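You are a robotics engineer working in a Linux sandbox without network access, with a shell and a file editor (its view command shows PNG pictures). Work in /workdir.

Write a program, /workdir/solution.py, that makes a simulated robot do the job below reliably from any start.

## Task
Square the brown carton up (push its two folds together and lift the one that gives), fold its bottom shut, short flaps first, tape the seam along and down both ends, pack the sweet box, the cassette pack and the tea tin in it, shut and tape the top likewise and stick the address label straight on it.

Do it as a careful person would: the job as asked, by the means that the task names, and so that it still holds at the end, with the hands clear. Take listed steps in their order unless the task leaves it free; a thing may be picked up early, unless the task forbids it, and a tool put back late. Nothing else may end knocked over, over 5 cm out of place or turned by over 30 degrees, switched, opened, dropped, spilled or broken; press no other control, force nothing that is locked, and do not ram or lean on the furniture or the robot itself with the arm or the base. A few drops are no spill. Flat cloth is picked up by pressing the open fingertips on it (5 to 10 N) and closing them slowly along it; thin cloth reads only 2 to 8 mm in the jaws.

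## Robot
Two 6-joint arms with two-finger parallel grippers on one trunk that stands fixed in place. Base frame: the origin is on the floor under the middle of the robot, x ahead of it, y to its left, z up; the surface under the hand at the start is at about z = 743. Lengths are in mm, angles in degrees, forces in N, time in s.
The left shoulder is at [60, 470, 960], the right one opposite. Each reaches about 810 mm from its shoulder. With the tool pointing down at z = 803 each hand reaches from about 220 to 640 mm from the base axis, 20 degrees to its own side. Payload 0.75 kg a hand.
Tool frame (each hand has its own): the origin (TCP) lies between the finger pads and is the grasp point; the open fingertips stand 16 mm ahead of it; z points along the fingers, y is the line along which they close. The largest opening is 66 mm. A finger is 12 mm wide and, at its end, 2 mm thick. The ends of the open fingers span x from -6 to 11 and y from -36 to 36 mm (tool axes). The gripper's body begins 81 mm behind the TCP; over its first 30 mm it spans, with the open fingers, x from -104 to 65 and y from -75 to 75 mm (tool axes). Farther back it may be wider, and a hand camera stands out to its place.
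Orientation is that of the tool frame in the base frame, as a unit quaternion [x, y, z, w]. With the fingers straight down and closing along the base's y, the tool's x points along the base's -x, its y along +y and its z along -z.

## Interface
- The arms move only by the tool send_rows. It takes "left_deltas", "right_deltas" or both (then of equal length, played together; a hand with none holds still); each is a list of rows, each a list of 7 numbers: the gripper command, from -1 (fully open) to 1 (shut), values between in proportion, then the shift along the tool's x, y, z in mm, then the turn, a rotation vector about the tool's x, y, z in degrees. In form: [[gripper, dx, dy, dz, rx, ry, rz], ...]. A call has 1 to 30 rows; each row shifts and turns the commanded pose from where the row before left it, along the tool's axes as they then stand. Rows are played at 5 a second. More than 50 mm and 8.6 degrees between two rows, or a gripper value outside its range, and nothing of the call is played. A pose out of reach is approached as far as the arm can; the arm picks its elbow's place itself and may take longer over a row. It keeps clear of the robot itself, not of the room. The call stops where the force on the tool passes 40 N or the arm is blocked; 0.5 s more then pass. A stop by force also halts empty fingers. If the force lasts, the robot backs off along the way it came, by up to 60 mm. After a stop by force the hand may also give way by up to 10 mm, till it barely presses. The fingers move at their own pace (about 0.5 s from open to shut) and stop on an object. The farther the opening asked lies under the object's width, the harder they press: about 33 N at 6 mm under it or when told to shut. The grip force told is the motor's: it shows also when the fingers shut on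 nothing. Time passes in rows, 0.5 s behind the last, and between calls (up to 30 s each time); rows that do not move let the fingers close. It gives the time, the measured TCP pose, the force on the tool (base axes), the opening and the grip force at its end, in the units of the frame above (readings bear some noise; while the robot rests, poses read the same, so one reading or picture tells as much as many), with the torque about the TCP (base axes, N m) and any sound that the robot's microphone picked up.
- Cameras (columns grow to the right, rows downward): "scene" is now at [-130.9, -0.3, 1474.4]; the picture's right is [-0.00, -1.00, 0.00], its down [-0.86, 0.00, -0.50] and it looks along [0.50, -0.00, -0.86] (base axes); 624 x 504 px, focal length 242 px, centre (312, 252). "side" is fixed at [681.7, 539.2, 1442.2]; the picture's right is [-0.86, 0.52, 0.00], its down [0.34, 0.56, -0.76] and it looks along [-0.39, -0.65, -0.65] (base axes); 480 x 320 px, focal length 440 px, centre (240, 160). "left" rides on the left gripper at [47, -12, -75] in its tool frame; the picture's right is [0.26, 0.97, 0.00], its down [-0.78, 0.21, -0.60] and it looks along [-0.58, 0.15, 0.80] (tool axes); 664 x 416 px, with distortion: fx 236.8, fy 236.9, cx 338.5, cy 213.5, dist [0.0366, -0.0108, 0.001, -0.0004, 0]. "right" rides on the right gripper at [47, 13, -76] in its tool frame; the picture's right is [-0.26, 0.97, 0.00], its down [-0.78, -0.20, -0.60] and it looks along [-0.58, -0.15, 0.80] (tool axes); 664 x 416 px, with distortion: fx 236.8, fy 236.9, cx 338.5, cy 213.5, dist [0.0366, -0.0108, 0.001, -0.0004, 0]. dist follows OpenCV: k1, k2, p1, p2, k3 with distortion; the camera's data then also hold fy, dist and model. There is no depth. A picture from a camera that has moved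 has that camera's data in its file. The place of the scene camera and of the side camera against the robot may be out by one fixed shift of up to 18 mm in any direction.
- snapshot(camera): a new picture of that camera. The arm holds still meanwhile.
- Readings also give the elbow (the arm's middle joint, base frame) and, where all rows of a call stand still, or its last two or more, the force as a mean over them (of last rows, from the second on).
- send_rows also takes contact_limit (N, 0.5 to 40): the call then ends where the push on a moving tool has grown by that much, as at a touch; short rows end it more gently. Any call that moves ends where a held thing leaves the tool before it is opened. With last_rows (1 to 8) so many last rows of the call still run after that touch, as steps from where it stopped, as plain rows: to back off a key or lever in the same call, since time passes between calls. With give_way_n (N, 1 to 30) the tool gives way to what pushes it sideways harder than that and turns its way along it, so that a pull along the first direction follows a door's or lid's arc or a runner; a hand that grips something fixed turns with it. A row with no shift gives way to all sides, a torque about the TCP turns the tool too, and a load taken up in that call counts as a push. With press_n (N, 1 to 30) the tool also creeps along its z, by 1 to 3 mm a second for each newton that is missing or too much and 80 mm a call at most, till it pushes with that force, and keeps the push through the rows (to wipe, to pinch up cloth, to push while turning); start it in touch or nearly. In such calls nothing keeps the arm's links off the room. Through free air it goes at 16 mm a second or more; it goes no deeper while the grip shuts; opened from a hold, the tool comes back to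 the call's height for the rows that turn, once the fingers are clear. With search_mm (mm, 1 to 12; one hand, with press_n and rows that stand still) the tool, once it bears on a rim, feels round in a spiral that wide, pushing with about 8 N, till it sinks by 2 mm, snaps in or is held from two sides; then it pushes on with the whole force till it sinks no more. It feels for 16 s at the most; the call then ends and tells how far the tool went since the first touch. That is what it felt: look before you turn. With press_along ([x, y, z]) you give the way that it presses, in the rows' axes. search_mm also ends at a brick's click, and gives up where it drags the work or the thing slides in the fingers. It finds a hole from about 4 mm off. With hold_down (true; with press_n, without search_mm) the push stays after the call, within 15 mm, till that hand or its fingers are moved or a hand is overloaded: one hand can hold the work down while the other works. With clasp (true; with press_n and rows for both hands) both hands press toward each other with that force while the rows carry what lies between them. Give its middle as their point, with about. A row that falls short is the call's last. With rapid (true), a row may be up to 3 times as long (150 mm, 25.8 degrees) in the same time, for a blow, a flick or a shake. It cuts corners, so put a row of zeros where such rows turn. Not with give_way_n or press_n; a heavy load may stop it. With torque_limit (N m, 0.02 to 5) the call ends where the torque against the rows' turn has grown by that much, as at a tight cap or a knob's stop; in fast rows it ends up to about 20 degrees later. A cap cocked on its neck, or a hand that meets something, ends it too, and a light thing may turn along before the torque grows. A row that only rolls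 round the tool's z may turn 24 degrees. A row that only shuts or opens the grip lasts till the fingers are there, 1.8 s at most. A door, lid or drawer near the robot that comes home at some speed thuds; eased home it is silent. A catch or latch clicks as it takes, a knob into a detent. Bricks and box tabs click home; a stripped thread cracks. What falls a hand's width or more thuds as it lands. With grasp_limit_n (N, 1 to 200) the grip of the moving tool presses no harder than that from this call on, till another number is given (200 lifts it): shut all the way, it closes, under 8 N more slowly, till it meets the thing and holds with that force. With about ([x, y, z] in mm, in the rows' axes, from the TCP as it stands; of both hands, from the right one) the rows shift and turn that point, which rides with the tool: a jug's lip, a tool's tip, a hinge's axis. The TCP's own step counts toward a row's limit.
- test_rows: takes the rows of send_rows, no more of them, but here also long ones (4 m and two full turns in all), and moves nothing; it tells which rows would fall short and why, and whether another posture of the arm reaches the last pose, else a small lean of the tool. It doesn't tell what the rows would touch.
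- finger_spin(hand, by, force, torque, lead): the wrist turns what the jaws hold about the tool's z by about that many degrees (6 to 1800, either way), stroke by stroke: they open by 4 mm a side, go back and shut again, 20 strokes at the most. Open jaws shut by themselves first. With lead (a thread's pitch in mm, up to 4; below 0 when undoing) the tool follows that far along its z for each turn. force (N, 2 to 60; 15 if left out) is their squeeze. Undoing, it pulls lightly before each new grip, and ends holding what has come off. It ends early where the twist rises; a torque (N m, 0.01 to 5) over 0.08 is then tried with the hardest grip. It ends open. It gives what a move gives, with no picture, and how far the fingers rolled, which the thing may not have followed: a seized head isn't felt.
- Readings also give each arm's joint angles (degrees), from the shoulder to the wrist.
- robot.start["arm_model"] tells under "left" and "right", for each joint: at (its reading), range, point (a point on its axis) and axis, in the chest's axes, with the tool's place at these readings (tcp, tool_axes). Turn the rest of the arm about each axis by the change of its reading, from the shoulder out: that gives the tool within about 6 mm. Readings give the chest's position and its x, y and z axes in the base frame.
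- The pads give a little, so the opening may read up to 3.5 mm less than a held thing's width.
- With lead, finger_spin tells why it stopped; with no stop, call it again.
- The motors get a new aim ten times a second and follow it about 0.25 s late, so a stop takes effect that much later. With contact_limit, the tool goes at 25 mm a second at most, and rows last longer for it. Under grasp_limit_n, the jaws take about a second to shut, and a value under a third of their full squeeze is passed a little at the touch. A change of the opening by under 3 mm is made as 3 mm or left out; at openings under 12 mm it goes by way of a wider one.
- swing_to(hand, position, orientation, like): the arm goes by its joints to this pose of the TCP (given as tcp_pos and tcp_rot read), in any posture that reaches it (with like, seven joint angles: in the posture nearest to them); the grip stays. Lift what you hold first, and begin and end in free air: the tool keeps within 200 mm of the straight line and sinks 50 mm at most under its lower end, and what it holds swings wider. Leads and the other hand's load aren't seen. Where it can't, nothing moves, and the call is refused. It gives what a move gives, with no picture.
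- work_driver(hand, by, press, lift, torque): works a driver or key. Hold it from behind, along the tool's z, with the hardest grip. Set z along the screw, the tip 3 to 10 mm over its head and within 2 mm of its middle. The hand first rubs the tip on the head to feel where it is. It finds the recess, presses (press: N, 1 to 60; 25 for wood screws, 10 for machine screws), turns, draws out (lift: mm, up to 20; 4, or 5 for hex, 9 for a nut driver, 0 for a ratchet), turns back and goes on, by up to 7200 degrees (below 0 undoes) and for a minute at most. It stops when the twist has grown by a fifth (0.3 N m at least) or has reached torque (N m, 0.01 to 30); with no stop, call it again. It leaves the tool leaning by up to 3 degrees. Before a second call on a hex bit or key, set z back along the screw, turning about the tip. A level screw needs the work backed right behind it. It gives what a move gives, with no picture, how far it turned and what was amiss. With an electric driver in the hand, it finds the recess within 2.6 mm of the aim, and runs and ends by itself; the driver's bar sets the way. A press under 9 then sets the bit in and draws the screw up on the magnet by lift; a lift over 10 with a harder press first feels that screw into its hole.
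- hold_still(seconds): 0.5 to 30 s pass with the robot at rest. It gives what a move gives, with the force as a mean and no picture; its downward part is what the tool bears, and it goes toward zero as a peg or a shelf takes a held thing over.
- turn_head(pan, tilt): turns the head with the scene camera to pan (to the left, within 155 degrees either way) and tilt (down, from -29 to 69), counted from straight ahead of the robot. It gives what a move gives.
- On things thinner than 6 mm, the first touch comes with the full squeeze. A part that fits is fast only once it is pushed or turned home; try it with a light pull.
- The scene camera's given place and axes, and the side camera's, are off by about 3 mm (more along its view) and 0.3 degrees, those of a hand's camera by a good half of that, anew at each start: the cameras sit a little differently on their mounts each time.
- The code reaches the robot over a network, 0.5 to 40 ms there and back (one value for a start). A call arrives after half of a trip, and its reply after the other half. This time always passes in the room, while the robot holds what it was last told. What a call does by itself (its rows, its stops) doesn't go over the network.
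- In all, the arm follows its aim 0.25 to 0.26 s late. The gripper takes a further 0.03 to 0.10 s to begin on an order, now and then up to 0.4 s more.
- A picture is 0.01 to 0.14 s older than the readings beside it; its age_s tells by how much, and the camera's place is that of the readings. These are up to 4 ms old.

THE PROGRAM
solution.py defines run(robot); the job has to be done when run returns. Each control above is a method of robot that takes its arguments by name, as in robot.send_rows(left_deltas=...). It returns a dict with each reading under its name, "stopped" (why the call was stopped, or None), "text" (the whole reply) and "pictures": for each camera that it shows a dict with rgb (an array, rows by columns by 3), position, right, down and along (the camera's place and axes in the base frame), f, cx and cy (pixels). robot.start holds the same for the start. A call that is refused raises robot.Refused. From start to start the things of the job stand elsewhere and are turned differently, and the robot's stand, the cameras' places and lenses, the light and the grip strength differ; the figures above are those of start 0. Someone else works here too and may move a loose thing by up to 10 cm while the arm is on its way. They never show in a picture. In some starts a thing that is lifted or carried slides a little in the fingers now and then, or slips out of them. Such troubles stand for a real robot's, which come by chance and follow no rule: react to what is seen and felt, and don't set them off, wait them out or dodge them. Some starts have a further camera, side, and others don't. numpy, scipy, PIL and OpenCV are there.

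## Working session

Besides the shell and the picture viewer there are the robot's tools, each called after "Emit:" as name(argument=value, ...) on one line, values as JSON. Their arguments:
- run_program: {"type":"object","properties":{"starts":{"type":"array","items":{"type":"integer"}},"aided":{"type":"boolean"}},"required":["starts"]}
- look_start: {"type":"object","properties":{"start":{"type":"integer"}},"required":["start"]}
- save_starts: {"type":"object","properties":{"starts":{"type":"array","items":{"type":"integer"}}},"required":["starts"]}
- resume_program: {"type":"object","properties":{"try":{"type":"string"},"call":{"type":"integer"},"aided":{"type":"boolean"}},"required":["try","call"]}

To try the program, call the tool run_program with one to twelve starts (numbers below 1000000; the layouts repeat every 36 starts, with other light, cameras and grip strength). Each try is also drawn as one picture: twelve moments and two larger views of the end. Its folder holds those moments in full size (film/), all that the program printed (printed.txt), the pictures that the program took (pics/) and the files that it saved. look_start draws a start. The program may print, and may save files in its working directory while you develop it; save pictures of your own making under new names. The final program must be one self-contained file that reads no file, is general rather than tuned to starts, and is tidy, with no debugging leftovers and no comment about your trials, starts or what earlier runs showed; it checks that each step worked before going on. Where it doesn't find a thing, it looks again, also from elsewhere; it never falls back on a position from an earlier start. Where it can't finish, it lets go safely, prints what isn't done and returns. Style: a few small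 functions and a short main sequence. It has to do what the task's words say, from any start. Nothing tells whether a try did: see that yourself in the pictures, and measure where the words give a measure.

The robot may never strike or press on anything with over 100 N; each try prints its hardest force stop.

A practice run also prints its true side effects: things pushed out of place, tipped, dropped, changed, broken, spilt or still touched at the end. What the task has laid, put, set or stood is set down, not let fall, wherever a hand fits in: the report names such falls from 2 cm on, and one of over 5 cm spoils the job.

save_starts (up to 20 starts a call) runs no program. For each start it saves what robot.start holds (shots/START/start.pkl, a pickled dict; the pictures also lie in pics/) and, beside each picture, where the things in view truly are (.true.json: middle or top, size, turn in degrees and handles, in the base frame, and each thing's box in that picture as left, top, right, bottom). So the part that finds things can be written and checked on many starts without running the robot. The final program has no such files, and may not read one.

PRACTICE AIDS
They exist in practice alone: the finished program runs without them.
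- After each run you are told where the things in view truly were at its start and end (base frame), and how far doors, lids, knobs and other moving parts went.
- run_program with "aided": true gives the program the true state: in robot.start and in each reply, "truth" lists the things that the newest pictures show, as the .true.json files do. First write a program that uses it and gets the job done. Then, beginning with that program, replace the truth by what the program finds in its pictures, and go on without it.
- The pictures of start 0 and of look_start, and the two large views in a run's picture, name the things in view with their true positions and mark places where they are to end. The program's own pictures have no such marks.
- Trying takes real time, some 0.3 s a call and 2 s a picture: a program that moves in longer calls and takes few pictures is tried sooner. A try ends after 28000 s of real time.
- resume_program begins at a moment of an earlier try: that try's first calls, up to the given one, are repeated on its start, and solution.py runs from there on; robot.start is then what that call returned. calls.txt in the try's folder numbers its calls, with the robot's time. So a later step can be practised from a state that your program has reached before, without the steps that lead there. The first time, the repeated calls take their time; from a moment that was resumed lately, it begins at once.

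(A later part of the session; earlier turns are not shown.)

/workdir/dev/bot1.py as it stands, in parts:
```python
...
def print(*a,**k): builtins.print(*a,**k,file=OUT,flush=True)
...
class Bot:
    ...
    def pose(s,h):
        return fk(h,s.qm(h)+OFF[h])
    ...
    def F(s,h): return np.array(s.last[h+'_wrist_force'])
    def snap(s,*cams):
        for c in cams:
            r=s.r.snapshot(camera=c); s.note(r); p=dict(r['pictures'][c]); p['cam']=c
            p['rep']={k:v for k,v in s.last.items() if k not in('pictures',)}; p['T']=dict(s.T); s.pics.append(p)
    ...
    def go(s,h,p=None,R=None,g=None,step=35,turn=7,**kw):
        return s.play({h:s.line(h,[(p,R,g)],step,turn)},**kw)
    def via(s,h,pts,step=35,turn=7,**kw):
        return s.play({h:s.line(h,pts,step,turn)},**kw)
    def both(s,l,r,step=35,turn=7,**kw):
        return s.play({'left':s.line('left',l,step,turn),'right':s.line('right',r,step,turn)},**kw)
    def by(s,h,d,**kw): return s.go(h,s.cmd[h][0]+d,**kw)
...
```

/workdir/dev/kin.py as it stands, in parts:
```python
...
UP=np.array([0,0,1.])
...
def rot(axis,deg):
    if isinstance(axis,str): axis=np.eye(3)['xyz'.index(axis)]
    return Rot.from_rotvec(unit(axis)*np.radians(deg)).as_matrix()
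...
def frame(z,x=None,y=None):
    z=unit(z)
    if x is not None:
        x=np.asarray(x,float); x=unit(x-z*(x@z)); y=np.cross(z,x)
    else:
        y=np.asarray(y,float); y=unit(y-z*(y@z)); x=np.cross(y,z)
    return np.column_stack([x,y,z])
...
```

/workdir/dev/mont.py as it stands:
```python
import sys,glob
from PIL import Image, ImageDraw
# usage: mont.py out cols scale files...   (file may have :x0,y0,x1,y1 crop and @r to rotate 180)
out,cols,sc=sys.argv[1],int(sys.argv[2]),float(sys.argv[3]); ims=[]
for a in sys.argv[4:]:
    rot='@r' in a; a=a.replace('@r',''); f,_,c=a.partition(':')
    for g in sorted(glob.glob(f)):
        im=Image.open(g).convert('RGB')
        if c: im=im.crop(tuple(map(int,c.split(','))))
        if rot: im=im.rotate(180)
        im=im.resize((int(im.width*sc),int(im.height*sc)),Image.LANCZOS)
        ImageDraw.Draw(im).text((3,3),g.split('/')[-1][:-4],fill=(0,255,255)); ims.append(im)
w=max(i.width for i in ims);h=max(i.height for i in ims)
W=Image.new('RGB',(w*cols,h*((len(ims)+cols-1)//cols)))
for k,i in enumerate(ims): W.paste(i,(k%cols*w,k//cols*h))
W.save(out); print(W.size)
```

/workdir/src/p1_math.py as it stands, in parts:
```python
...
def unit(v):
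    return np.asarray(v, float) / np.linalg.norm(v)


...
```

View /workdir/start0/pics/000_scene.png

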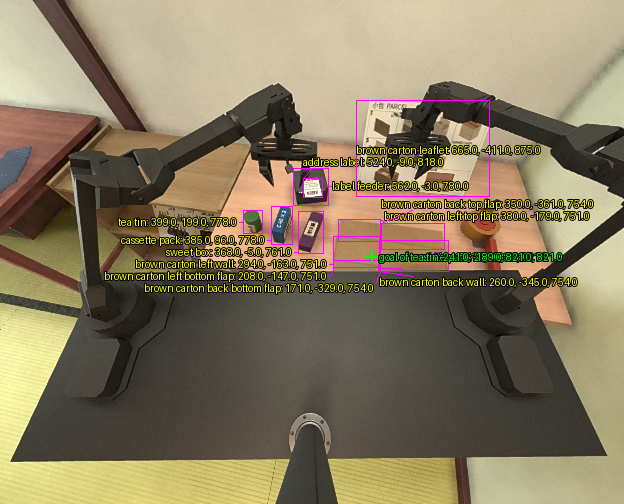

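View /workdir/start0/pics/000_side.png

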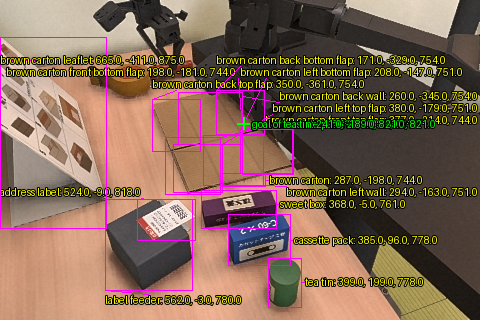

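```bash
cd /workdir; cat src/p1_math.py src/p2_shapes.py src/p3_vision.py; ls v; cat runs/025_start11/out.txt
```

```text
"""Make up a flat carton, pack it, tape it and label it with a two-armed robot (mm, degrees, N)."""
import itertools
from collections import namedtuple

import cv2
import numpy as np
from scipy.spatial.transform import Rotation

# ---------------------------------------------------------------- geometry

X, Y, UP = np.eye(3)
CORNERS = np.array(list(itertools.product((-1.0, 1.0), repeat=3)))


class Failed(Exception):
    """A step did not work and cannot be made good."""


def unit(v):
    return np.asarray(v, float) / np.linalg.norm(v)


def norm(v):
    return np.linalg.norm(v, axis=-1)


def sin(angle):
    return np.sin(np.radians(angle))


def cos(angle):
    return np.cos(np.radians(angle))


def acos(value):
    return np.degrees(np.arccos(np.clip(value, -1, 1)))


def heading(v):
    return np.degrees(np.arctan2(v[1], v[0]))


def wrap(angle, period=360):
    return (angle + period / 2) % period - period / 2


def rot(rotvec):
    return cv2.Rodrigues(np.radians(np.asarray(rotvec, float)))[0]


def rotvec(R):
    return np.degrees(Rotation.from_matrix(R[:3, :3]).as_rotvec())


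def pose(p=(0, 0, 0), R=np.eye(3)):
    T = np.eye(4)
    T[:3, :3], T[:3, 3] = R, p
    return T


def turn(vector, about=(0, 0, 0)):
    """The turn by a rotation vector about a point."""
    R = rot(vector)
    return pose(about - R @ np.asarray(about, float), R)


def inv(T):
    return pose(-T[:3, :3].T @ T[:3, 3], T[:3, :3].T)


def apply(T, points):
    return np.asarray(points, float) @ T[:3, :3].T + T[:3, 3]


def axes(z, x):
    """The orientation with this z axis whose x axis is nearest to the given one."""
    z = unit(z)
    y = unit(np.cross(z, x))
    return np.column_stack([np.cross(y, z), y, z])


def between(A, B, share):
    return pose(A[:3, 3] + share * (B - A)[:3, 3], A[:3, :3] @ rot(share * rotvec(inv(A) @ B)))


def gap(A, B):
    """The distance and the angle between two poses."""
    return norm((A - B)[:3, 3]), acos((np.sum(A[:3, :3] * B[:3, :3]) - 1) / 2)


# ---------------------------------------------------------------- the arms' build

SIDE = {"left": 1, "right": -1}
SHOULDER = {hand: np.array([60, 470.0 * side, 960]) for hand, side in SIDE.items()}
UPPER_ARM, FOREARM, HAND, ELBOW_BEND = 305.94, 300.0, 199.8, 11.31
TOOL_AXES = axes(X, -UP)


def links(hand, q):
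    """The poses of the upper arm, the forearm, the wrist and the tool."""
    mirror = -SIDE[hand]
    waist = rot(UP * mirror * q[0])
    upper = pose(SHOULDER[hand], waist @ rot(Y * (q[1] + ELBOW_BEND - 90)))
    fore = pose(apply(upper, X * UPPER_ARM), waist @ rot(Y * (q[1] + q[2] - 90)) @ rot(X * mirror * q[3]))
    wrist = fore @ pose(X * FOREARM, rot(Y * q[4]))
    return upper, fore, wrist, wrist @ pose(X * HAND, rot(X * mirror * q[5]) @ TOOL_AXES)


def forward(hand, q):
    return links(hand, q)[3]


def stretch(hand, T):
    """How far the wrist is from the shoulder."""
    return norm(T[:3, 3] - HAND * T[:3, 2] - SHOULDER[hand])


def inverse(hand, T, near=(0, 0, 0, 0, 90, 0)):
    mirror = -SIDE[hand]
    wrist = T[:3, 3] - HAND * T[:3, 2] - SHOULDER[hand]
    d = min(norm(wrist), UPPER_ARM + FOREARM - 0.5)
    lift = acos(wrist[2] / norm(wrist)) - acos((UPPER_ARM**2 + d * d - FOREARM**2) / (2 * UPPER_ARM * d))
    elbow = 180 - acos((UPPER_ARM**2 + FOREARM**2 - d * d) / (2 * UPPER_ARM * FOREARM))
    M = (rot(UP * heading(wrist)) @ rot(Y * (lift + elbow - 90))).T @ T[:3, :3] @ TOOL_AXES.T
    roll, pitch, spin = mirror * heading((-M[2, 0], M[1, 0])), acos(M[0, 0]), mirror * heading((M[0, 2], M[0, 1]))
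    arm = [mirror * heading(wrist), lift - ELBOW_BEND, elbow + ELBOW_BEND]
    both = np.array([arm + [roll, pitch, spin], arm + [wrap(roll + 180), -pitch, wrap(spin + 180)]])
    return both[np.argmin(np.abs(both - near).sum(1))]


# ---------------------------------------------------------------- shapes

Part = namedtuple("Part", "T half edges")   # a block's pose, its half sizes, the lines that show on it
EDGE_ENDS = [(i, j) for i in range(8) for j in range(i) if bin(i ^ j).count("1") == 1]
NO_EDGES = np.zeros((0, 2, 3))


def block(T, low, high, edges=None):
    low, high = np.array(low, float), np.array(high, float)
    half = np.abs(high - low) / 2
    return Part(T @ pose((low + high) / 2), half, (CORNERS * half)[EDGE_ENDS] if edges is None else edges)


def drum(T, centre, radius, low, high, rims=(1,)):
    n = 16 if radius > 20 else 10
    ring = np.array([[cos(a), sin(a), 0] for a in np.linspace(0, 360, n + 1)]) * radius / cos(150 / n)
    ring = np.stack([ring[:-1], ring[1:]], 1)
    edges = np.concatenate([ring + UP * rim * (high - low) / 2 for rim in rims])
    return Part(T @ pose([*centre, (low + high) / 2]), np.array([0.72 * radius] * 2 + [(high - low) / 2]), edges)


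def finger_points(width, side):
    """The corners of a finger in the tool frame."""
    sections = [(16, -6, 7, 2.5), (-38, -12, 22, 25), (-66, -14, 22, 26)]
    return np.array([[x, side * (width / 2 + y), z] for z, a, b, t in sections for x in (a, b) for y in (0, t)])


def arm_parts(hand, q):
    upper, fore, wrist, tool = links(hand, q)
    return [block(upper, (-30, -45, -40), (335, 45, 85)), block(fore, (-30, -42, -42), (325, 42, 42)),
            block(wrist, (0, -35, -35), (90, 35, 35)), block(tool, (-38, -75, -111), (38, 75, -72)),
            block(tool, (-104, -28, -125), (-38, 28, -75)), block(tool, (38, -28, -105), (65, 28, -68))]


CARD = 3.5                          # the carton's board
LENGTH, WIDTH, FLAP = 220, 150, 75.5
FLAPS = ("front", "right", "back", "left")


def carton_walls(T, square):
    """Each wall's frame (x along it, y into the carton, z to the top), half length and half height."""
    corner = T @ pose((-LENGTH / 2, -WIDTH / 2, 0))
    for length, height, bend in [(LENGTH, 53, square), (WIDTH, 49, 180 - square)] * 2:
        yield corner @ pose((length / 2, -CARD / 2, 0)), length / 2, height
        corner = corner @ pose(X * length, rot(UP * bend))


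def carton_parts(T, square, top=(0,) * 4, bottom=(0,) * 4, D=(1, 4, 0, 0)):
    parts = []
    for i, (wall, length, height) in enumerate(carton_walls(T, square)):
        parts.append(block(wall, (-length, -CARD / 2, -height), (length, CARD / 2, height)))
        for way, angle in ((1, top[i]), (-1, bottom[i])):
            hinge, a = wall @ pose(UP * way * height, rot(-X * way * angle)), length - D[i % 2]
            parts.append(block(hinge, (-a, -CARD / 2, 0), (a, CARD / 2, way * (FLAP + D[2 + i % 2]))))
    return parts


# ---------------------------------------------------------------- matching shapes to pictures


class View:
    """A picture, with the arms' readings at that moment."""

    def __init__(self, camera, picture, joints, widths):
        self.camera, self.picture, self.joints, self.widths = camera, picture, joints, widths
        self.rgb = np.ascontiguousarray(picture["rgb"], np.uint8)
        self.told = pose(picture["position"], axes(picture["along"], picture["right"]))
        self.blurs = {}

    def place(self, state):
        """Where the camera truly is."""
        error = state[self.camera + " camera"]
        if self.camera == "scene":
            return pose(self.told[:3, 3] + error[:3], rot(error[3:]) @ self.told[:3, :3])
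        hand, q = self.camera, self.joints[self.camera]
        return forward(hand, q + state[hand]) @ inv(forward(hand, q)) @ self.told @ pose(error[:3], rot(error[3:]))

    def pixels(self, points):
        """The pixels of points given in the camera's axes."""
        c, z = self.picture, np.maximum(points[..., 2], 1.0)
        x, y = points[..., 0] / z, points[..., 1] / z
        if c.get("dist") is not None:
            r = np.minimum(x * x + y * y, 3.0)
            bulge = 1 + c["dist"][0] * r + c["dist"][1] * r * r
            x, y = x * bulge + c["dist"][3] * r, y * bulge + c["dist"][2] * r
        return np.clip(np.stack([c["cx"] + c["f"] * x, c["cy"] + c.get("fy", c["f"]) * y], -1) - 0.5, -9000, 9000)

    def project(self, state, points):
        return self.pixels(apply(inv(self.place(state)), points))

    def blurred(self, sigma):
        if sigma not in self.blurs:
            self.blurs[sigma] = cv2.GaussianBlur(np.sqrt(self.rgb.astype(np.float32) + 10) / 6, (0, 0), sigma)
        return self.blurs[sigma]

    def clear(self, state):
        """The mask of the pixels that no arm hides."""
        mask = np.zeros(self.rgb.shape[:2], np.uint8)
        mask[2:-2, 2:-2] = 1
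        for hand in SIDE:
            q = self.joints[hand] + state[hand]
            hulls = [apply(forward(hand, q), finger_points(self.widths[hand], side)) for side in (1, -1)]
            if hand != self.camera:
                hulls += [apply(part.T, CORNERS * part.half) for part in arm_parts(hand, q)]
            for hull in hulls:
                hull = apply(inv(self.place(state)), hull)
                if hull[:, 2].min() > 5:
                    cv2.fillConvexPoly(mask, cv2.convexHull(self.pixels(hull).astype(np.int32)), 0)
        return cv2.erode(mask, np.ones((3, 3) if self.camera == "scene" else (15, 15), np.uint8))


def sample(image, uv):
    flat = uv.reshape(-1, 2).astype(np.float32)
    grid = np.resize(flat, (len(flat) // 1000 + 1, 1000, 2))
    values = cv2.remap(image, grid, None, cv2.INTER_LINEAR, borderMode=cv2.BORDER_REPLICATE)
    return values.reshape(-1, *image.shape[2:])[:len(flat)].reshape(uv.shape[:-1] + image.shape[2:])


def hidden(eye, points, parts):
    result = np.zeros(len(points), bool)
    for part in parts:
        start, half = apply(inv(part.T), eye), part.half - 0.3
        if half.min() > 0:
            ray = apply(inv(part.T), points) - start + 1e-9
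            a, b = (-half - start) / ray, (half - start) / ray
            enter, leave = np.minimum(a, b).max(1), np.maximum(a, b).min(1)
            result |= (enter < leave) & (enter > 0) & (enter < 1)
    return result


def seen_strokes(view, state, parts, others=(), pixels=10):
    """Short pieces of the parts' edges that are in sight: the part of each, and its ends on that part."""
    eye, owners, ends = view.place(state)[:3, 3], [], [NO_EDGES]
    for i, part in enumerate(parts):
        for a, b in part.edges:
            size = max(12, pixels * norm(apply(part.T, (a + b) / 2) - eye) / view.picture["f"])
            if norm(b - a) > 6:
                cuts = np.linspace(a, b, max(1, round(norm(b - a) / size)) + 1)
                ends.append(np.stack([cuts[:-1], cuts[1:]], 1) / part.half)
                owners += [i] * (len(cuts) - 1)
    owners, ends = np.array(owners, int), np.concatenate(ends)
    world = stroke_ends(parts, owners, ends)
    local = apply(inv(view.place(state)), world)
    uv = view.pixels(local)
    keep = (local[..., 2].min(1) > 15) & (norm(uv[:, 1] - uv[:, 0]) > 2) & sample(view.clear(state), uv).all(1)
    keep &= ~hidden(eye, world.mean(1), [*parts, *others])
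    return owners[keep], ends[keep]


def stroke_ends(parts, owners, ends):
    T = np.array([part.T * (*part.half, 1) for part in parts])[owners]
    return np.einsum("nij,nkj->nki", T[:, :3, :3], ends) + T[:, None, :3, 3]


def across(uv, count=5):
    """Points along strokes given by their ends, and the strokes' normals."""
    way = uv[..., 1, :] - uv[..., 0, :]
    points = uv[..., :1, :] + way[..., None, :] * np.linspace(0.1, 0.9, count)[:, None]
    return points, way[..., ::-1] * (1, -1) / (norm(way)[..., None] + 1e-6)


def edge_score(view, uv, sigma):
    """For each stroke, how clearly (0 to 1) the picture has an edge along it."""
    points, normal = across(uv, 3)
    reach, image = normal[..., None, :] * (0.5 + sigma), view.blurred(sigma)
    steps = sample(image, points + reach) - sample(image, points - reach)
    mean = steps.mean(-2)
    strength = np.maximum(norm(mean) - 0.8 * norm(steps - mean[..., None, :]).mean(-1), 0)
    return strength / (strength + 0.08)


def find_edges(view, uv, reach):
    """For each stroke the nearest clear edge: a point on it, its normal and a weight."""
    points, normal = across(uv, 7)
    offsets = np.arange(-reach - 1.5, reach + 1.6, 0.5)
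    profile = sample(view.blurred(0.7), points[:, None] + offsets[:, None, None] * normal[:, None, None]).mean(2)
    slope, offsets = norm(profile[:, 2:] ** 2 - profile[:, :-2] ** 2), offsets[2:-2]
    slope /= 2 * profile.mean((1, 2))[:, None]
    before, peak, after = slope[:, :-2], slope[:, 1:-1], slope[:, 2:]
    merit = ((peak >= before) & (peak > after)) * peak / (peak + 0.06) * np.exp(-0.7 * (offsets / reach) ** 2)
    pick = np.arange(len(uv)), merit.argmax(1)
    fine = 0.25 * (after[pick] - before[pick]) / (np.abs(2 * peak[pick] - before[pick] - after[pick]) + 1e-6)
    weight = np.clip((peak[pick] - 0.015) / 0.04, 0, 1) * (merit[pick] > 0)
    return uv.mean(1) + normal * (offsets[pick[1]] + np.clip(fine, -1, 1))[:, None], normal, weight


def fit_edges(views, state, shape, priors, others=(), reaches=(4, 3, 2, 1.5)):
    """Adjust the entries of state named in priors (mean, spread) till shape(state) lies on the pictures' edges.

    Gives, for each view, the share of the strokes that met an edge."""
    slots = [(name, i) for name, (_, spread) in priors.items() for i in np.flatnonzero(spread)]
    mean, spread = (np.array([priors[name][k][i] for name, i in slots], float) for k in (0, 1))
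    for reach in reaches:
        parts = shape(state)
        strokes = [seen_strokes(view, state, parts, others) for view in views]
        found = [find_edges(view, view.project(state, stroke_ends(parts, *s)), reach)
                 for view, s in zip(views, strokes)]

        def misses():
            now = shape(state)
            return np.concatenate([((view.project(state, stroke_ends(now, *s)).mean(1) - f[0]) * f[1]).sum(1)
                                   for view, s, f in zip(views, strokes, found)])

        miss, weight, columns = misses(), np.concatenate([f[2] for f in found]), []
        for name, i in slots:
            state[name][i] += 0.02
            columns.append((misses() - miss) / 0.02)
            state[name][i] -= 0.02
        J, step = np.array(columns).T, np.zeros(len(slots))
        pull = (np.array([state[name][i] for name, i in slots]) - mean) / spread**2
        for scale in np.geomspace(reach, 0.25 * reach, 6):
            w = weight / (1 + ((miss + J @ step) / scale) ** 2) ** 2
            step = -np.linalg.solve(J.T @ (J * w[:, None]) + np.diag(spread**-2.0), J.T @ (w * miss) + pull)
        for (name, i), change in zip(slots, step):
            state[name][i] += change
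    met = np.split(weight * (np.abs(miss + J @ step) < 1), np.cumsum([len(f[2]) for f in found])[:-1])
    return np.array([m.sum() / (len(m) + 3) for m in met])


def search(score, start, spread, count=300, rounds=6):
    """The best of clouds of trial values that close in on the highest score."""
    random = np.random.default_rng(0)
    mean, cover, best = np.array(start, float), np.diag(np.square(spread, dtype=float)), np.array(start, float)
    for _ in range(rounds):
        trials = np.vstack([best, random.multivariate_normal(mean, cover, count)])
        elite = trials[np.argsort(-score(trials))[:max(8, count // 15)]]
        cover = 0.5 * (elite - mean).T @ (elite - mean) / len(elite) + 0.5 * np.atleast_2d(np.cov(elite.T))
        best, mean = elite[0], elite.mean(0)
    return best


a.png
b.png
m.png
s0.png
t: 75.8
left_tcp_pos: [302.1, 377.9, 979.6]
left_tcp_rot: [-0.006, 1.0, -0.013, 0.011]
left_wrist_force: [0.9, -0.1, -3.7]
left_torque: [-0.07, -0.15, 0.04]
left_width: 0.0
left_grip_force: 16.3
left_joint angles: [20.0, -17.7, 0.0, 124.1, 1.1, 72.0, 20.3]
left_elbow: [28.1, 482.0, 1263.9]
right_tcp_pos: [486.9, -257.5, 1065.1]
right_tcp_rot: [0.584, 0.7, 0.382, -0.15]
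right_wrist_force: [-5.8, -0.5, -5.2]
right_torque: [-0.09, 0.18, 0.0]
right_width: 21.8
right_grip_force: 21.0
right_joint angles: [10.5, 6.1, 0.0, 94.4, 48.2, 61.5, 73.0]
right_elbow: [148.9, -453.1, 1252.0]
right joints allow a turn about the tool's z of: [100.0, -240.0]
chest position: [0.1, 0.1, 960.0]
chest axes: [[1.0, 0.0, -0.0001], [0.0, 1.0, 0.0], [0.0001, 0.0, 1.0]]
head pan, tilt: [8.8, 47.2]
stops so far: 1, the hardest at 48 N
['stopped', 'text', 't', 'left_tcp_pos', 'left_tcp_rot', 'left_wrist_force', 'left_torque', 'left_width', 'left_grip_force', 'left_joint angles', 'left_elbow', 'right_tcp_pos', 'right_tcp_rot', 'right_wrist_force', 'right_torque', 'right_width', 'right_grip_force', 'right_joint angles', 'right_elbow', "right joints allow a turn about the tool's z of", 'chest position', 'chest axes', 'head pan, tilt', 'stops so far', 'truth', 'pictures', 'arm_model']
  gun  [-52.1  21.1  49.9] 90 e [ 2.9  4.4 -7.7] F [6. 5. 0.] 21.8 []
  gun  [-52.2  21.1  49.7] 90 e [-1.9  1.2 -1.2] F [ 5.  5. -2.] 21.8 []
  gun pressed [-51.5  20.1  50.2] 90 e [-3.5 -0.2 -7.6] F [ 1.  2. -2.] 21.8 []
  gun  [-51.8  20.8  50.2] 88 e [  2.    1.1 -23.1] F [ 4.  5. -2.] 21.8 []
  gun  [-51.9  20.5  49.8] 88 e [  2.3   0.6 -23.4] F [ 4.  6. -1.] 21.8 []
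  gun  [-51.1  20.5  49.1] 88 e [  1.3  -0.5 -22.6] F [ 4.  5. -1.] 21.8 []
  gun  [-52.2  21.3  48.7] 91 e [-1.1 -2.  -2.1] F [ 1.  1. -7.] 21.8 []
  gun 0 [-51.3  21.3  48.4] 91 e [-1.4 -1.1  3. ] F [-4. -4. -8.] 21.8 []
  gun -10 [-50.3  21.6  47.8] 91 e [ 0.3 -0.5  4.9] F [-5. -4. -9.] 21.8 []
  gun -20 [-50.5  21.9  47.8] 91 e [1.2 0.5 6.1] F [ -7.  -5. -10.] 21.8 []
REACH right [ 445.5  -71.  1110.2]
  gun -30 [-51.6  21.1  48. ] 91 e [-4.7  0.3  8.6] F [-3. -1. -4.] 21.8 []
REACH right [ 472.6  -71.  1084.1]
  gun -40 [-55.3  22.3  50.3] 91 e [-21.1  -9.    4. ] F [-1. -1. -4.] 21.8 []
  gun  [-50.5  22.3  47.1] 91 e [-2.3  2.   2.7] F [11.  7.  1.] 21.8 []
[('red tape gun', {'name': 'red tape gun', 'centre': [401.0, -78.0, 1071.0], 'size': [307.0, 125.0, 58.0], 'yaw': 179.0, 'tilt': 91, 'foot_top_z': [906.0, 1236.0], 'handles': [[431.0, -79.0, 1162.0]]})]
```

```bash
cd /workdir; ls runs/025_start11/pics runs/024_start11/pics runs/023_start11/pics; ./last 3 0.8 >/dev/null; cat runs/024_start11/calls.txt | tail -30 | cut -c1-150
```

```text
runs/023_start11/pics:
052_scene.json
052_scene.png
054_scene.json
054_scene.png
056_right.json
056_right.png
059_right.json
059_right.png
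061_right.json
061_right.png
064_right.json
064_right.png
066_right.json
066_right.png
069_right.json
069_right.png

runs/024_start11/pics:
053_scene.json
053_scene.png
055_scene.json
055_scene.png
060_right.json
060_right.png
062_right.json
062_right.png
066_right.json
066_right.png
067_scene.json
067_scene.png
074_right.json
074_right.png
075_scene.json
075_scene.png
077_right.json
077_right.png
078_side.json
078_side.png
084_right.json
084_right.png
085_side.json
085_side.png
086_scene.json
086_scene.png

runs/025_start11/pics:
066_scene.json
066_scene.png
073_left.json
073_left.png
078_left.json
078_left.png
079_side.json
079_side.png
081_left.json
081_left.png
082_side.json
082_side.png
089_left.json
089_left.png
090_side.json
090_side.png
092_left.json
092_left.png
093_side.json
093_side.png
40 61.1 s snapshot
41 63.9 s send_rows
42 63.9 s snapshot
43 66.8 s send_rows
44 68.8 s send_rows
45 69.9 s send_rows
46 69.9 s snapshot
47 71.6 s send_rows
48 71.6 s snapshot
49 75.8 s send_rows
50 77.1 s send_rows
51 77.1 s snapshot
52 77.1 s snapshot
53 78.7 s send_rows
54 79.4 s send_rows
55 80.4 s send_rows
56 81.7 s send_rows
57 83.1 s send_rows
58 83.1 s snapshot
59 83.2 s snapshot
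60 84.7 s send_rows
61 84.8 s snapshot
62 84.8 s snapshot
63 86.4 s send_rows
64 87.5 s send_rows
65 88.8 s send_rows
66 89.5 s send_rows
67 89.5 s snapshot
68 89.6 s snapshot
69 89.6 s snapshot
```

View /workdir/v/a.png

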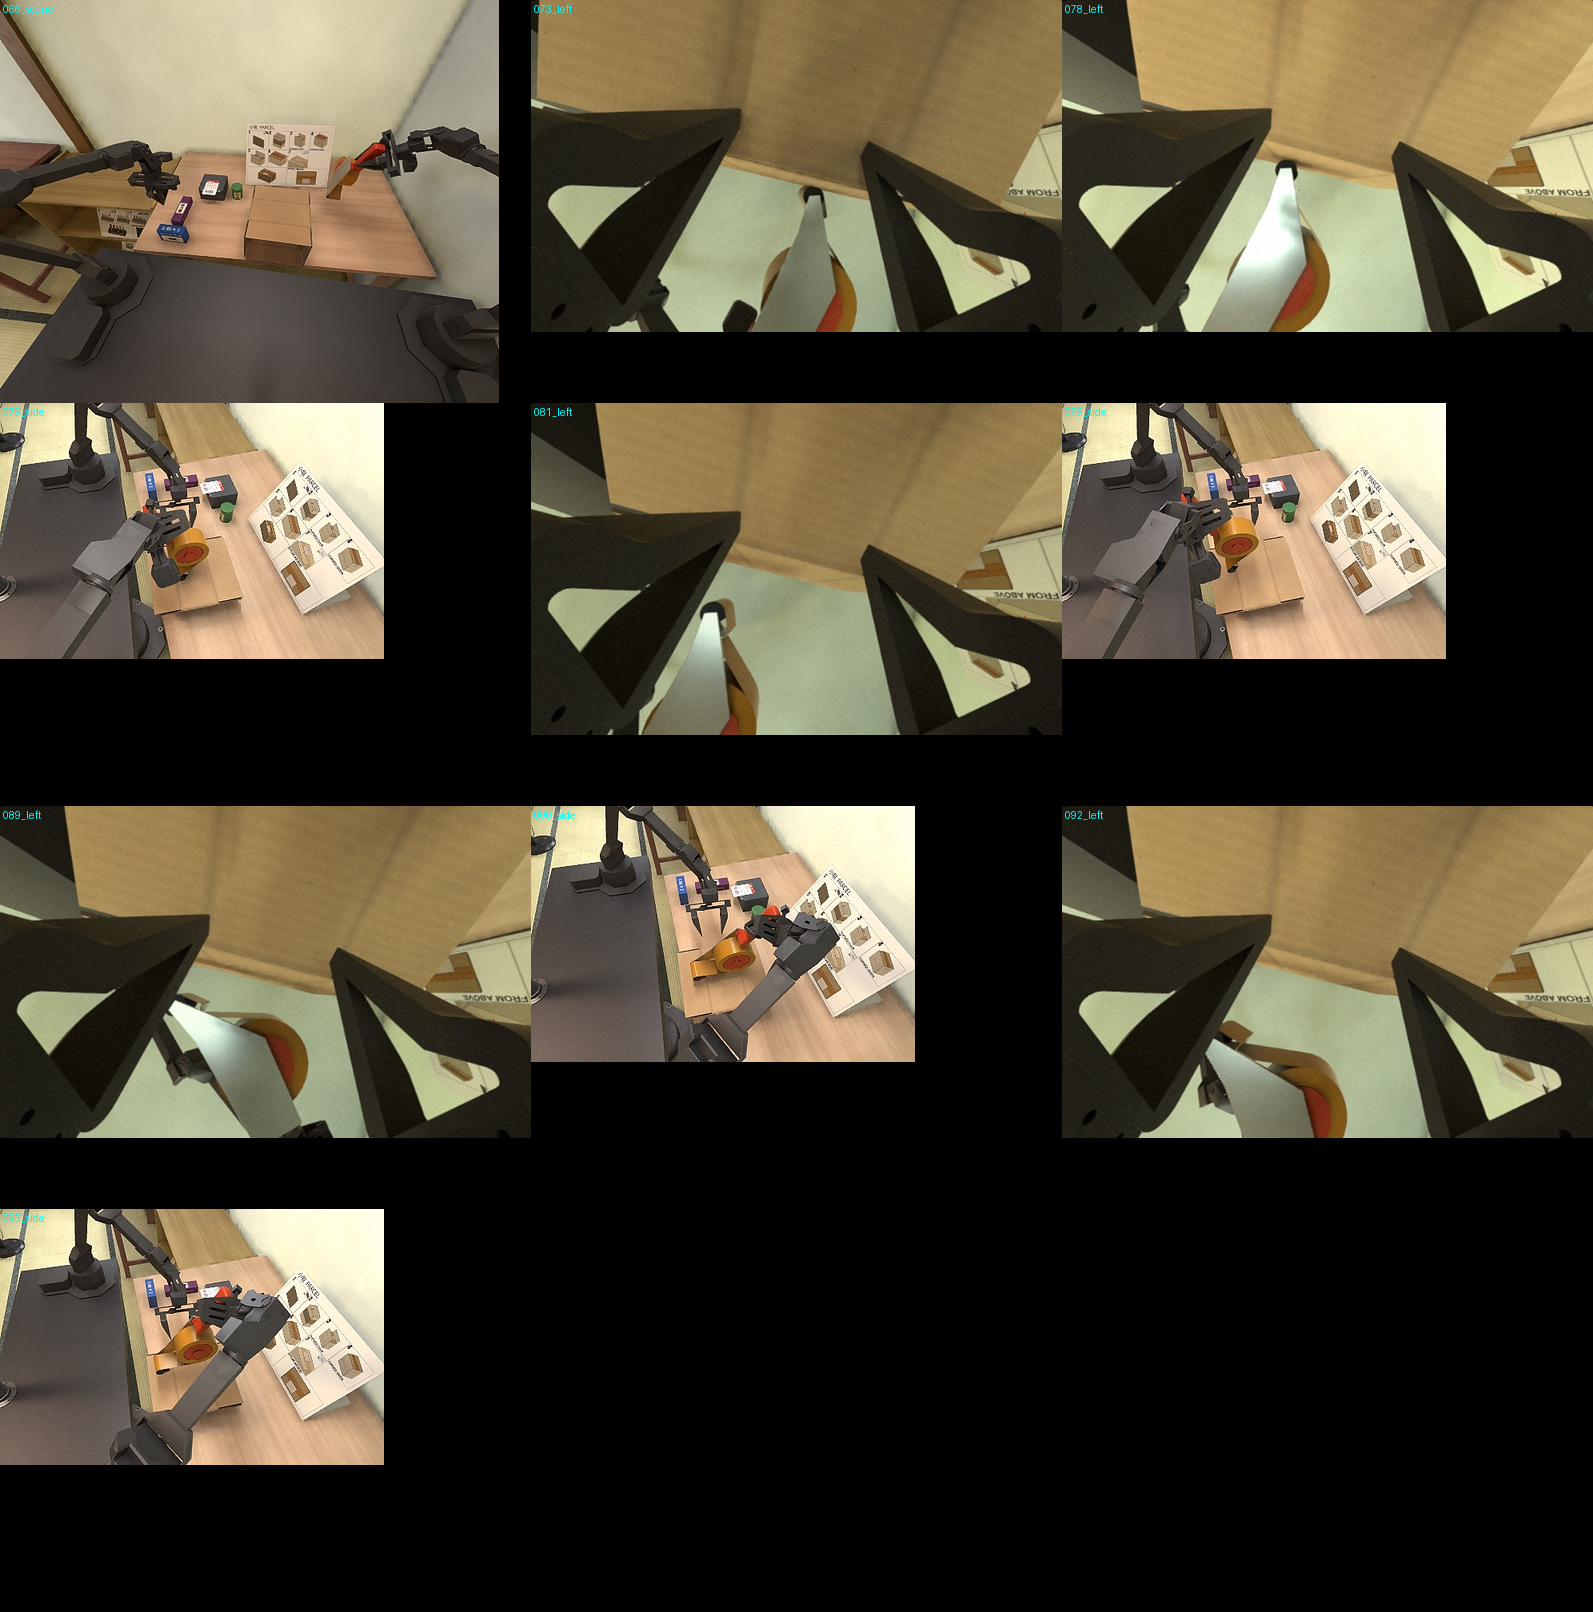

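```bash
cd /workdir; ls runs/024_start11; cat > dev/e_1.py <<'E'
def gs(b,tag=''):
    t=b.T['red tape gun']; p,R=b.pose('right'); print('  gun',tag,R.T@(t['centre']-p),t.get('tilt'),t['yaw'],t['foot_top_z'],'e',p-b.cmd['right'][0],'F',b.F('right').round(),b.last['right_width'],[l for l in b.last['text'].split('\n') if 'sound' in l or 'heard' in l])
def main(b):
    b.quiet=True
    b.snap('scene'); T=b.T; t=T['red tape gun']; G=rot('z',t['yaw']); c=np.array([*t['centre'][:2],743])
    H=frame([1,0,-1],x=[-1,0,-1]); p=c+G@[-62,-17.5,26]; R=G@H
    b.via('right',[(p+UP*120,R,-1),(p+UP*50,)],learn=True); b.go('right',p,step=12); b.go('right',g=1); b.snap('scene'); gs(b)
    b.by('right',UP*150); gs(b)
    H=rot('y',-6)@H; grip=np.array([-72,-17.5,20]); roller=np.array([141,-51,29])
    def at(x,zz,beta):
        Q=rot('y',-beta)@frame([0,-1,0],x=[0,0,-1]); return np.array([x,-60,752+12.5+zz])+Q@(grip-roller),Q@H
    RL=frame([0,-1,-1],x=[0,1,-1])
    b.both([([380,80,890],RL,-1),([380,80,790],)],[at(420,120,20),at(420,25,20)],learn=True); b.snap('scene'); gs(b)
    b.go('left',[380,80,768],step=6); b.push['left']=-UP*12; b.go('left')
    b.go('right',*at(420,0,20),step=5); gs(b); b.push['right']=-UP*12; b.go('right',*at(420,0,20)); gs(b,'pressed'); b.snap('left')
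    for x in(400,370,345): b.go('right',*at(x,0,20),step=10); gs(b)
    b.snap('left','side'); b.push['right']=UP*0
    b.go('right',*at(325,30,20),step=10); gs(b); b.snap('left','side')
E
./mk dev/e_1.py
```

```text
calls.txt
film
film.png
log.pkl
out.txt
pics
printed.txt
solution.py
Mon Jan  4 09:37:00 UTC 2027
```

Emit:
resume_program(try="010_start11", call=18, aided=true)

```text
start 11: the program ran to its end; ended at 47 s after 21 calls; force stops 0; side effects: carton left is still touched; pc gun is still touched; picture: runs/026_start11/film.png
truly, at the start (base frame, mm): brown carton middle [380.0, 9.0, 745.0], turned -91.0 degrees; sweet box middle [442.0, 231.0, 761.0], turned -141.0 degrees; brown carton inside top [333.0, 9.0, 821.0], turned -91.0 degrees; cassette pack middle [306.0, 297.0, 778.0], turned -71.0 degrees; tea tin middle [585.0, 190.0, 778.0], turned 13.0 degrees; address label middle [552.0, 307.0, 818.0], turned -89.0 degrees; brown carton front bottom flap middle [289.0, 10.0, 745.0], turned to 0.0 degrees (shut 90.0, open 0.0); label feeder middle [590.0, 308.0, 780.0], turned -89.0 degrees; brown carton left bottom flap middle [293.0, 45.0, 751.0], turned to 0.0 degrees (shut 90.0, open 0.0); brown carton back bottom flap middle [287.0, -140.0, 754.0], turned to 0.0 degrees (shut 90.0, open 0.0); brown carton left wall middle [381.0, 44.0, 751.0], turned to 2.0 degrees (shut 90.0, open 0.0); brown carton back wall middle [378.0, -141.0, 754.0], turned to 178.0 degrees (shut 90.0, open 0.0); brown carton left top flap middle [468.0, 43.0, 751.0], turned to 0.0 degrees (shut 90.0, open 0.0); brown carton front top flap middle [472.0, 8.0, 745.0], turned to 0.0 degrees (shut 90.0, open 0.0); brown carton back top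 flap middle [470.0, -142.0, 754.0], turned to 0.0 degrees (shut 90.0, open 0.0)
truly, at the end (base frame, mm): brown carton middle [380.0, 9.0, 745.0], turned -91.0 degrees; sweet box middle [440.0, 418.0, 761.0], turned -180.0 degrees; brown carton inside top [333.0, 9.0, 821.0], turned -91.0 degrees; cassette pack middle [304.0, 401.0, 778.0], turned -90.0 degrees; tea tin middle [585.0, 190.0, 778.0], turned 13.0 degrees; address label middle [552.0, 307.0, 818.0], turned -89.0 degrees; brown carton left wall middle [381.0, 44.0, 751.0], turned to 2.0 degrees (shut 90.0, open 0.0); red tape gun middle [321.0, -72.0, 950.0], turned -38.0 degrees; brown carton left top flap middle [468.0, 43.0, 751.0], turned to 0.0 degrees (shut 90.0, open 0.0); brown carton left bottom flap middle [293.0, 45.0, 751.0], turned to 0.0 degrees (shut 90.0, open 0.0); brown carton front top flap middle [472.0, 7.0, 745.0], turned to 0.0 degrees (shut 90.0, open 0.0); brown carton front bottom flap middle [289.0, 10.0, 745.0], turned to 0.0 degrees (shut 90.0, open 0.0); brown carton back wall middle [378.0, -141.0, 754.0], turned to 178.0 degrees (shut 90.0, open 0.0); brown carton back top flap middle [470.0, -142.0, 754.0], turned to 0.0 degrees (shut 90.0, open 0.0); brown carton back bottom flap middle [287.0, -140.0, 754.0], turned to 0.0 degrees (shut 90.0, open 0.0); label feeder middle [590.0, 308.0, 780.0], turned -89.0 degrees
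truly, parts that move: brown carton front bottom flap turns from 90 (shut) to 0 (open) degrees: 0 at the start, 0 to 0 on the way, 0 at the end; brown carton left bottom flap turns from 90 (shut) to 0 (open) degrees: 0 at the start, 0 to 0 on the way, 0 at the end; brown carton back bottom flap turns from 90 (shut) to 0 (open) degrees: 0 at the start, 0 to 0 on the way, 0 at the end; brown carton left wall turns from 90 (shut) to 0 (open) degrees: 2 at the start, 2 to 2 on the way, 2 at the end; brown carton back wall turns from 90 (shut) to 0 (open) degrees: 178 at the start, 178 to 178 on the way, 178 at the end; brown carton left top flap turns from 90 (shut) to 0 (open) degrees: 0 at the start, 0 to 0 on the way, 0 at the end; brown carton front top flap turns from 90 (shut) to 0 (open) degrees: 0 at the start, 0 to 0 on the way, 0 at the end; brown carton back top flap turns from 90 (shut) to 0 (open) degrees: 0 at the start, 0 to 0 on the way, 0 at the end
```

```bash
cd /workdir; ./last 3 0.8 3
```

```text
runs/026_start11
 gun [-47.1 18. 39. ] 6 27.0 [731.0, 820.0] e [ 1.9 -0.6 1. ] F [-2. -2. 5.] 21.8 []
 gun [-47.6 16. 40.2] 6 28.0 [874.0, 963.0] e [-2.5 -0. -5.2] F [ 2. 0. -6.] 21.8 []
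 gun [-51.3 19.2 37.6] 78 -36.0 [772.0, 1108.0] e [-3. -1.4 -9.9] F [ 1. 1. -2.] 21.8 []
 gun [-50. 18.3 37.2] 79 -33.0 [755.0, 1091.0] e [-2.4 0.5 -2.5] F [ 0. 1. -1.] 21.8 []
 gun pressed [-53.6 18.4 27.3] 68 -53.0 [747.0, 1076.0] e [ -2.3 -1.6 -19. ] F [1. 0. 1.] 22.0 []
 gun [-55.1 18.5 21.3] 61 -62.0 [746.0, 1063.0] e [ -1.5 -5.6 -29.9] F [ 5. 5. -4.] 21.8 []
 gun [-55. 19.1 21.7] 60 -63.0 [746.0, 1062.0] e [ -1.8 -6.3 -31. ] F [ 4. 4. -4.] 21.8 []
 gun [-54.7 18.9 21.7] 60 -63.0 [746.0, 1063.0] e [ -1.5 -6.6 -31.1] F [ 3. 5. -4.] 21.8 []
 gun [-51.4 19.3 34.8] 77 -38.0 [782.0, 1117.0] e [-0.9 -2. -7.2] F [ 1. 0. -8.] 21.8 []
(1593, 806)
```

View /workdir/v/a.png

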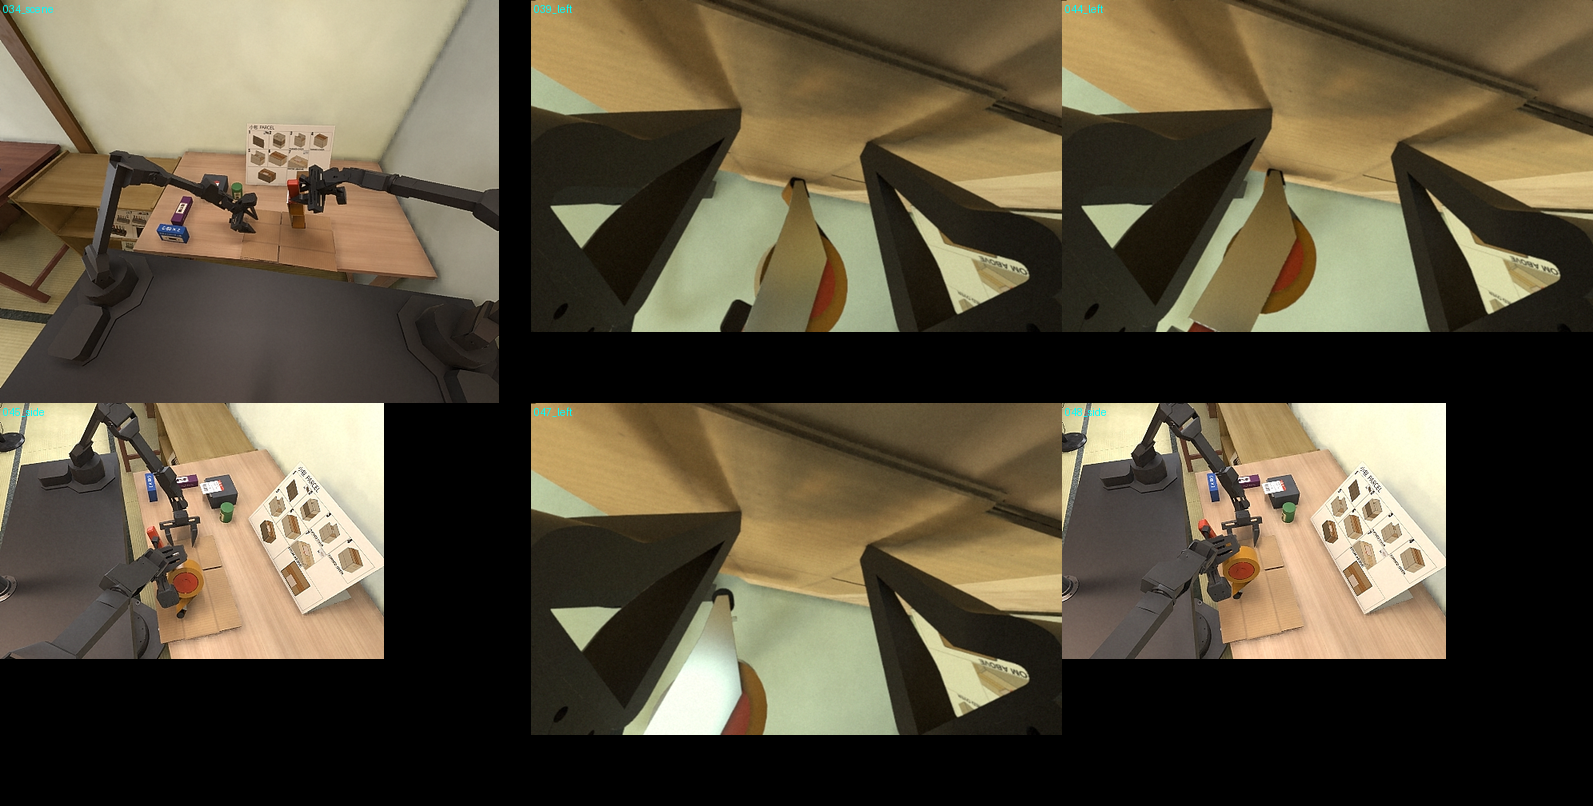

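```bash
cd /workdir; python3 dev/mont.py v/a.png 3 0.9 runs/023_start11/pics/0[56]*_right.png runs/024_start11/pics/06[026]_right.png
```

```text
(1791, 1122)
```

View /workdir/v/a.png

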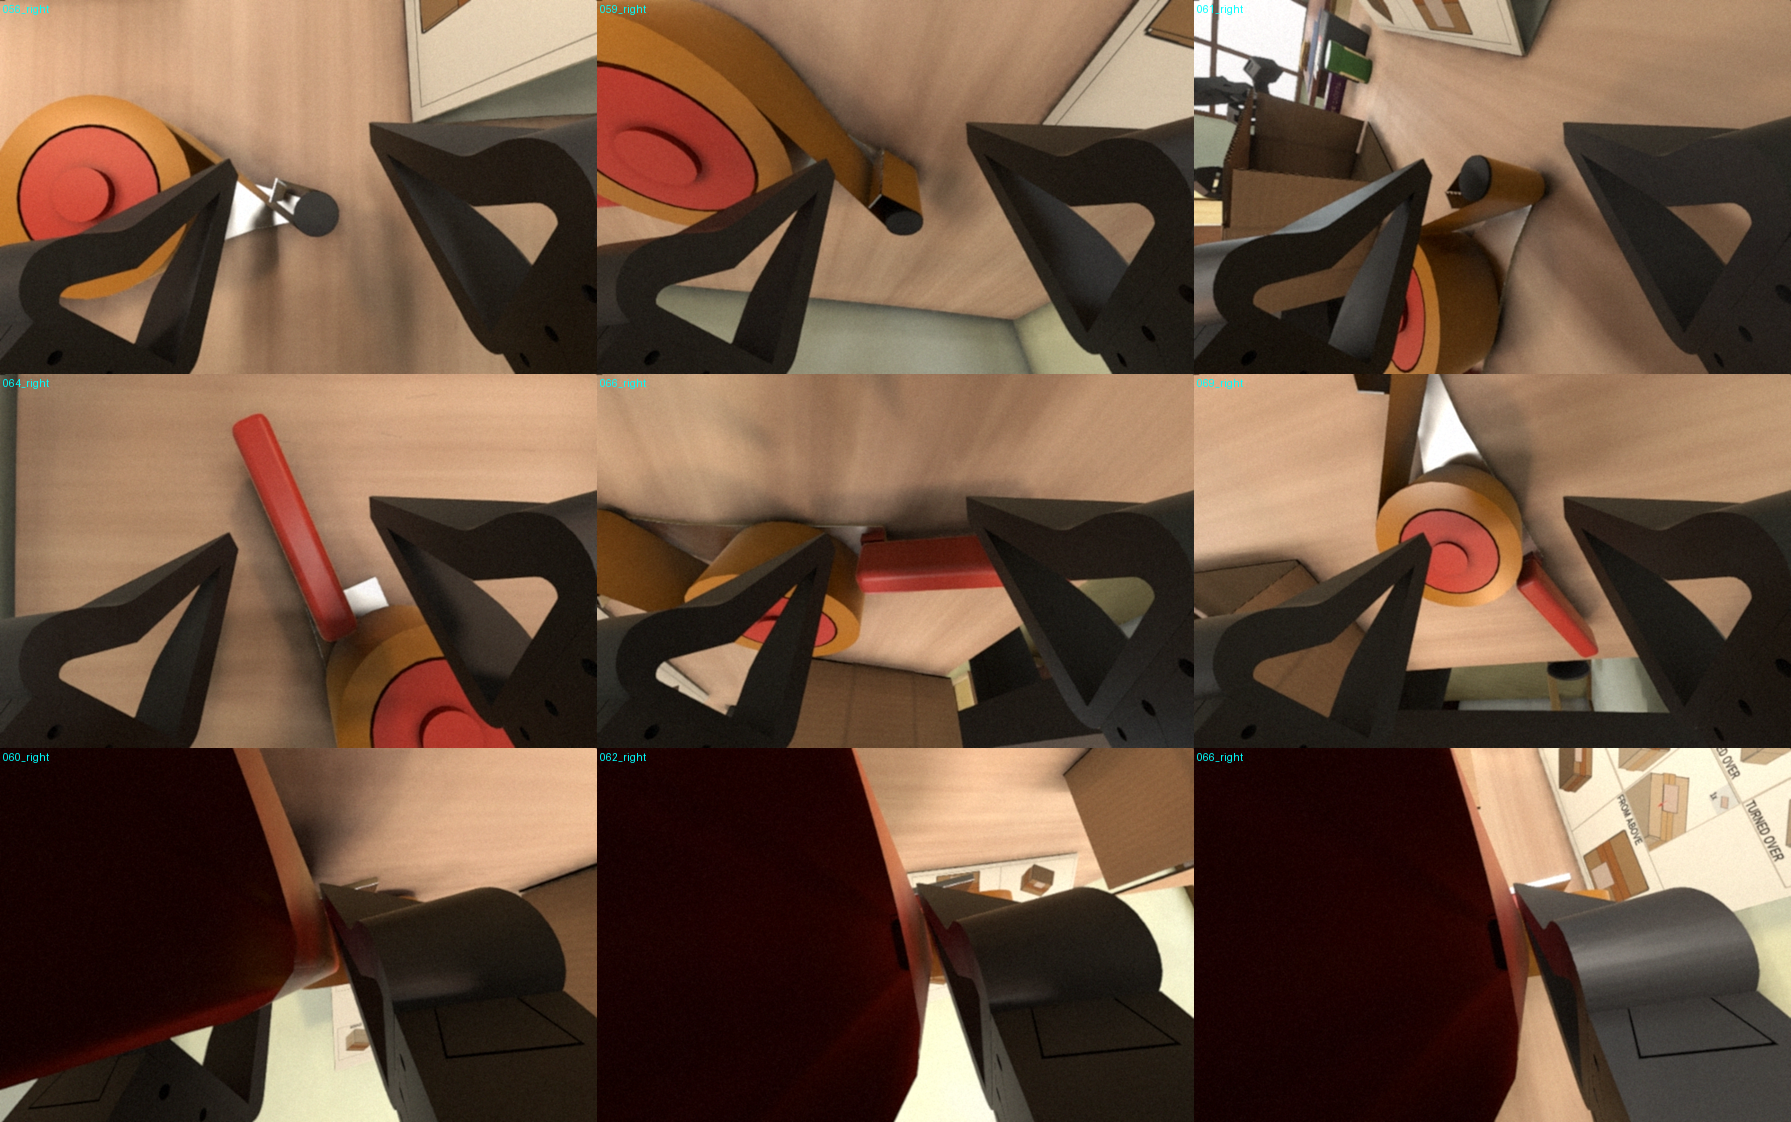

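```bash
cd /workdir; cat > dev/gun1.py <<'E'
ROLLER=np.array([141,-51,0.])
def gunin(b):
    t=b.T['red tape gun']; p,R=b.pose('right'); c=R.T@(t['centre']-p); h=R.T@(t['handles'][0]-p)
    d=(c-h)*[1,0,1]; x=unit(d); y=np.array([0,1.,0]); return c,np.column_stack([x,y,np.cross(x,y)])
def gs(b,tag=''):
    t=b.T['red tape gun']; p,R=b.pose('right'); c,G=gunin(b)
    print('  gun',tag,'grip',(-G.T@c).round(),'pitch',np.degrees(np.arctan2(G[2,0],-G[0,0])).round(1),'tilt',t.get('tilt'),'roller',(p+R@(c+G@ROLLER)).round(),'F',b.F('right').round(),b.last['right_width'],*[l for l in b.last['text'].split('\n') if 'sound' in l or 'heard' in l])
E
cat > dev/e_1.py <<'E'
def main(b):
    b.quiet=True
    b.snap('scene'); T=b.T; t=T['red tape gun']; G=rot('z',t['yaw']); c=np.array([*t['centre'][:2],743])
    H=frame([1,0,-1],x=[-1,0,-1]); p=c+G@[-66,-17.5,26]; R=G@H
    b.via('right',[(p+UP*120,R,-1),(p+UP*50,)],learn=True); b.go('right',p,step=12); b.go('right',g=1); b.snap('scene'); gs(b)
    b.by('right',UP*150); gs(b)
    def at(x,zz,beta):
        c,G=IN; Q=rot('y',-beta)@frame([0,-1,0],x=[0,0,-1]); R=Q@G.T
        return np.array([x,-60,754+12.5+zz])-R@(c+G@ROLLER),R
    IN=gunin(b)
    RL=frame([0,-1,-1],x=[0,1,-1])
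    b.both([([380,80,890],RL,-1),([380,80,790],)],[at(420,120,10),at(420,25,10)],learn=True); b.snap('scene'); gs(b)
    IN=gunin(b); b.go('right',*at(420,15,10),learn=True); gs(b)
    b.go('left',[380,80,768],step=6); b.push['left']=-UP*12; b.go('left')
    b.go('right',*at(420,0,10),step=5); gs(b); b.push['right']=-UP*12; b.go('right',*at(420,0,10)); gs(b,'pressed'); b.snap('left')
    for x in(400,370,345): b.go('right',*at(x,0,10),step=10); gs(b)
    b.snap('left','side')
    for be in(-10,-30,-40,-50): b.go('right',*at(345,0,be),step=10); gs(b,be)
    b.snap('left')
    b.go('right',*at(345,0,-20),step=10); gs(b)
    b.go('right',*at(300,0,-20),step=10); gs(b)
    b.push['right']=UP*0
    b.go('right',*at(290,30,0),step=10); gs(b); b.snap('left','side')
E
./mk dev/gun1.py dev/e_1.py
```

```text
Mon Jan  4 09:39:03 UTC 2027
```

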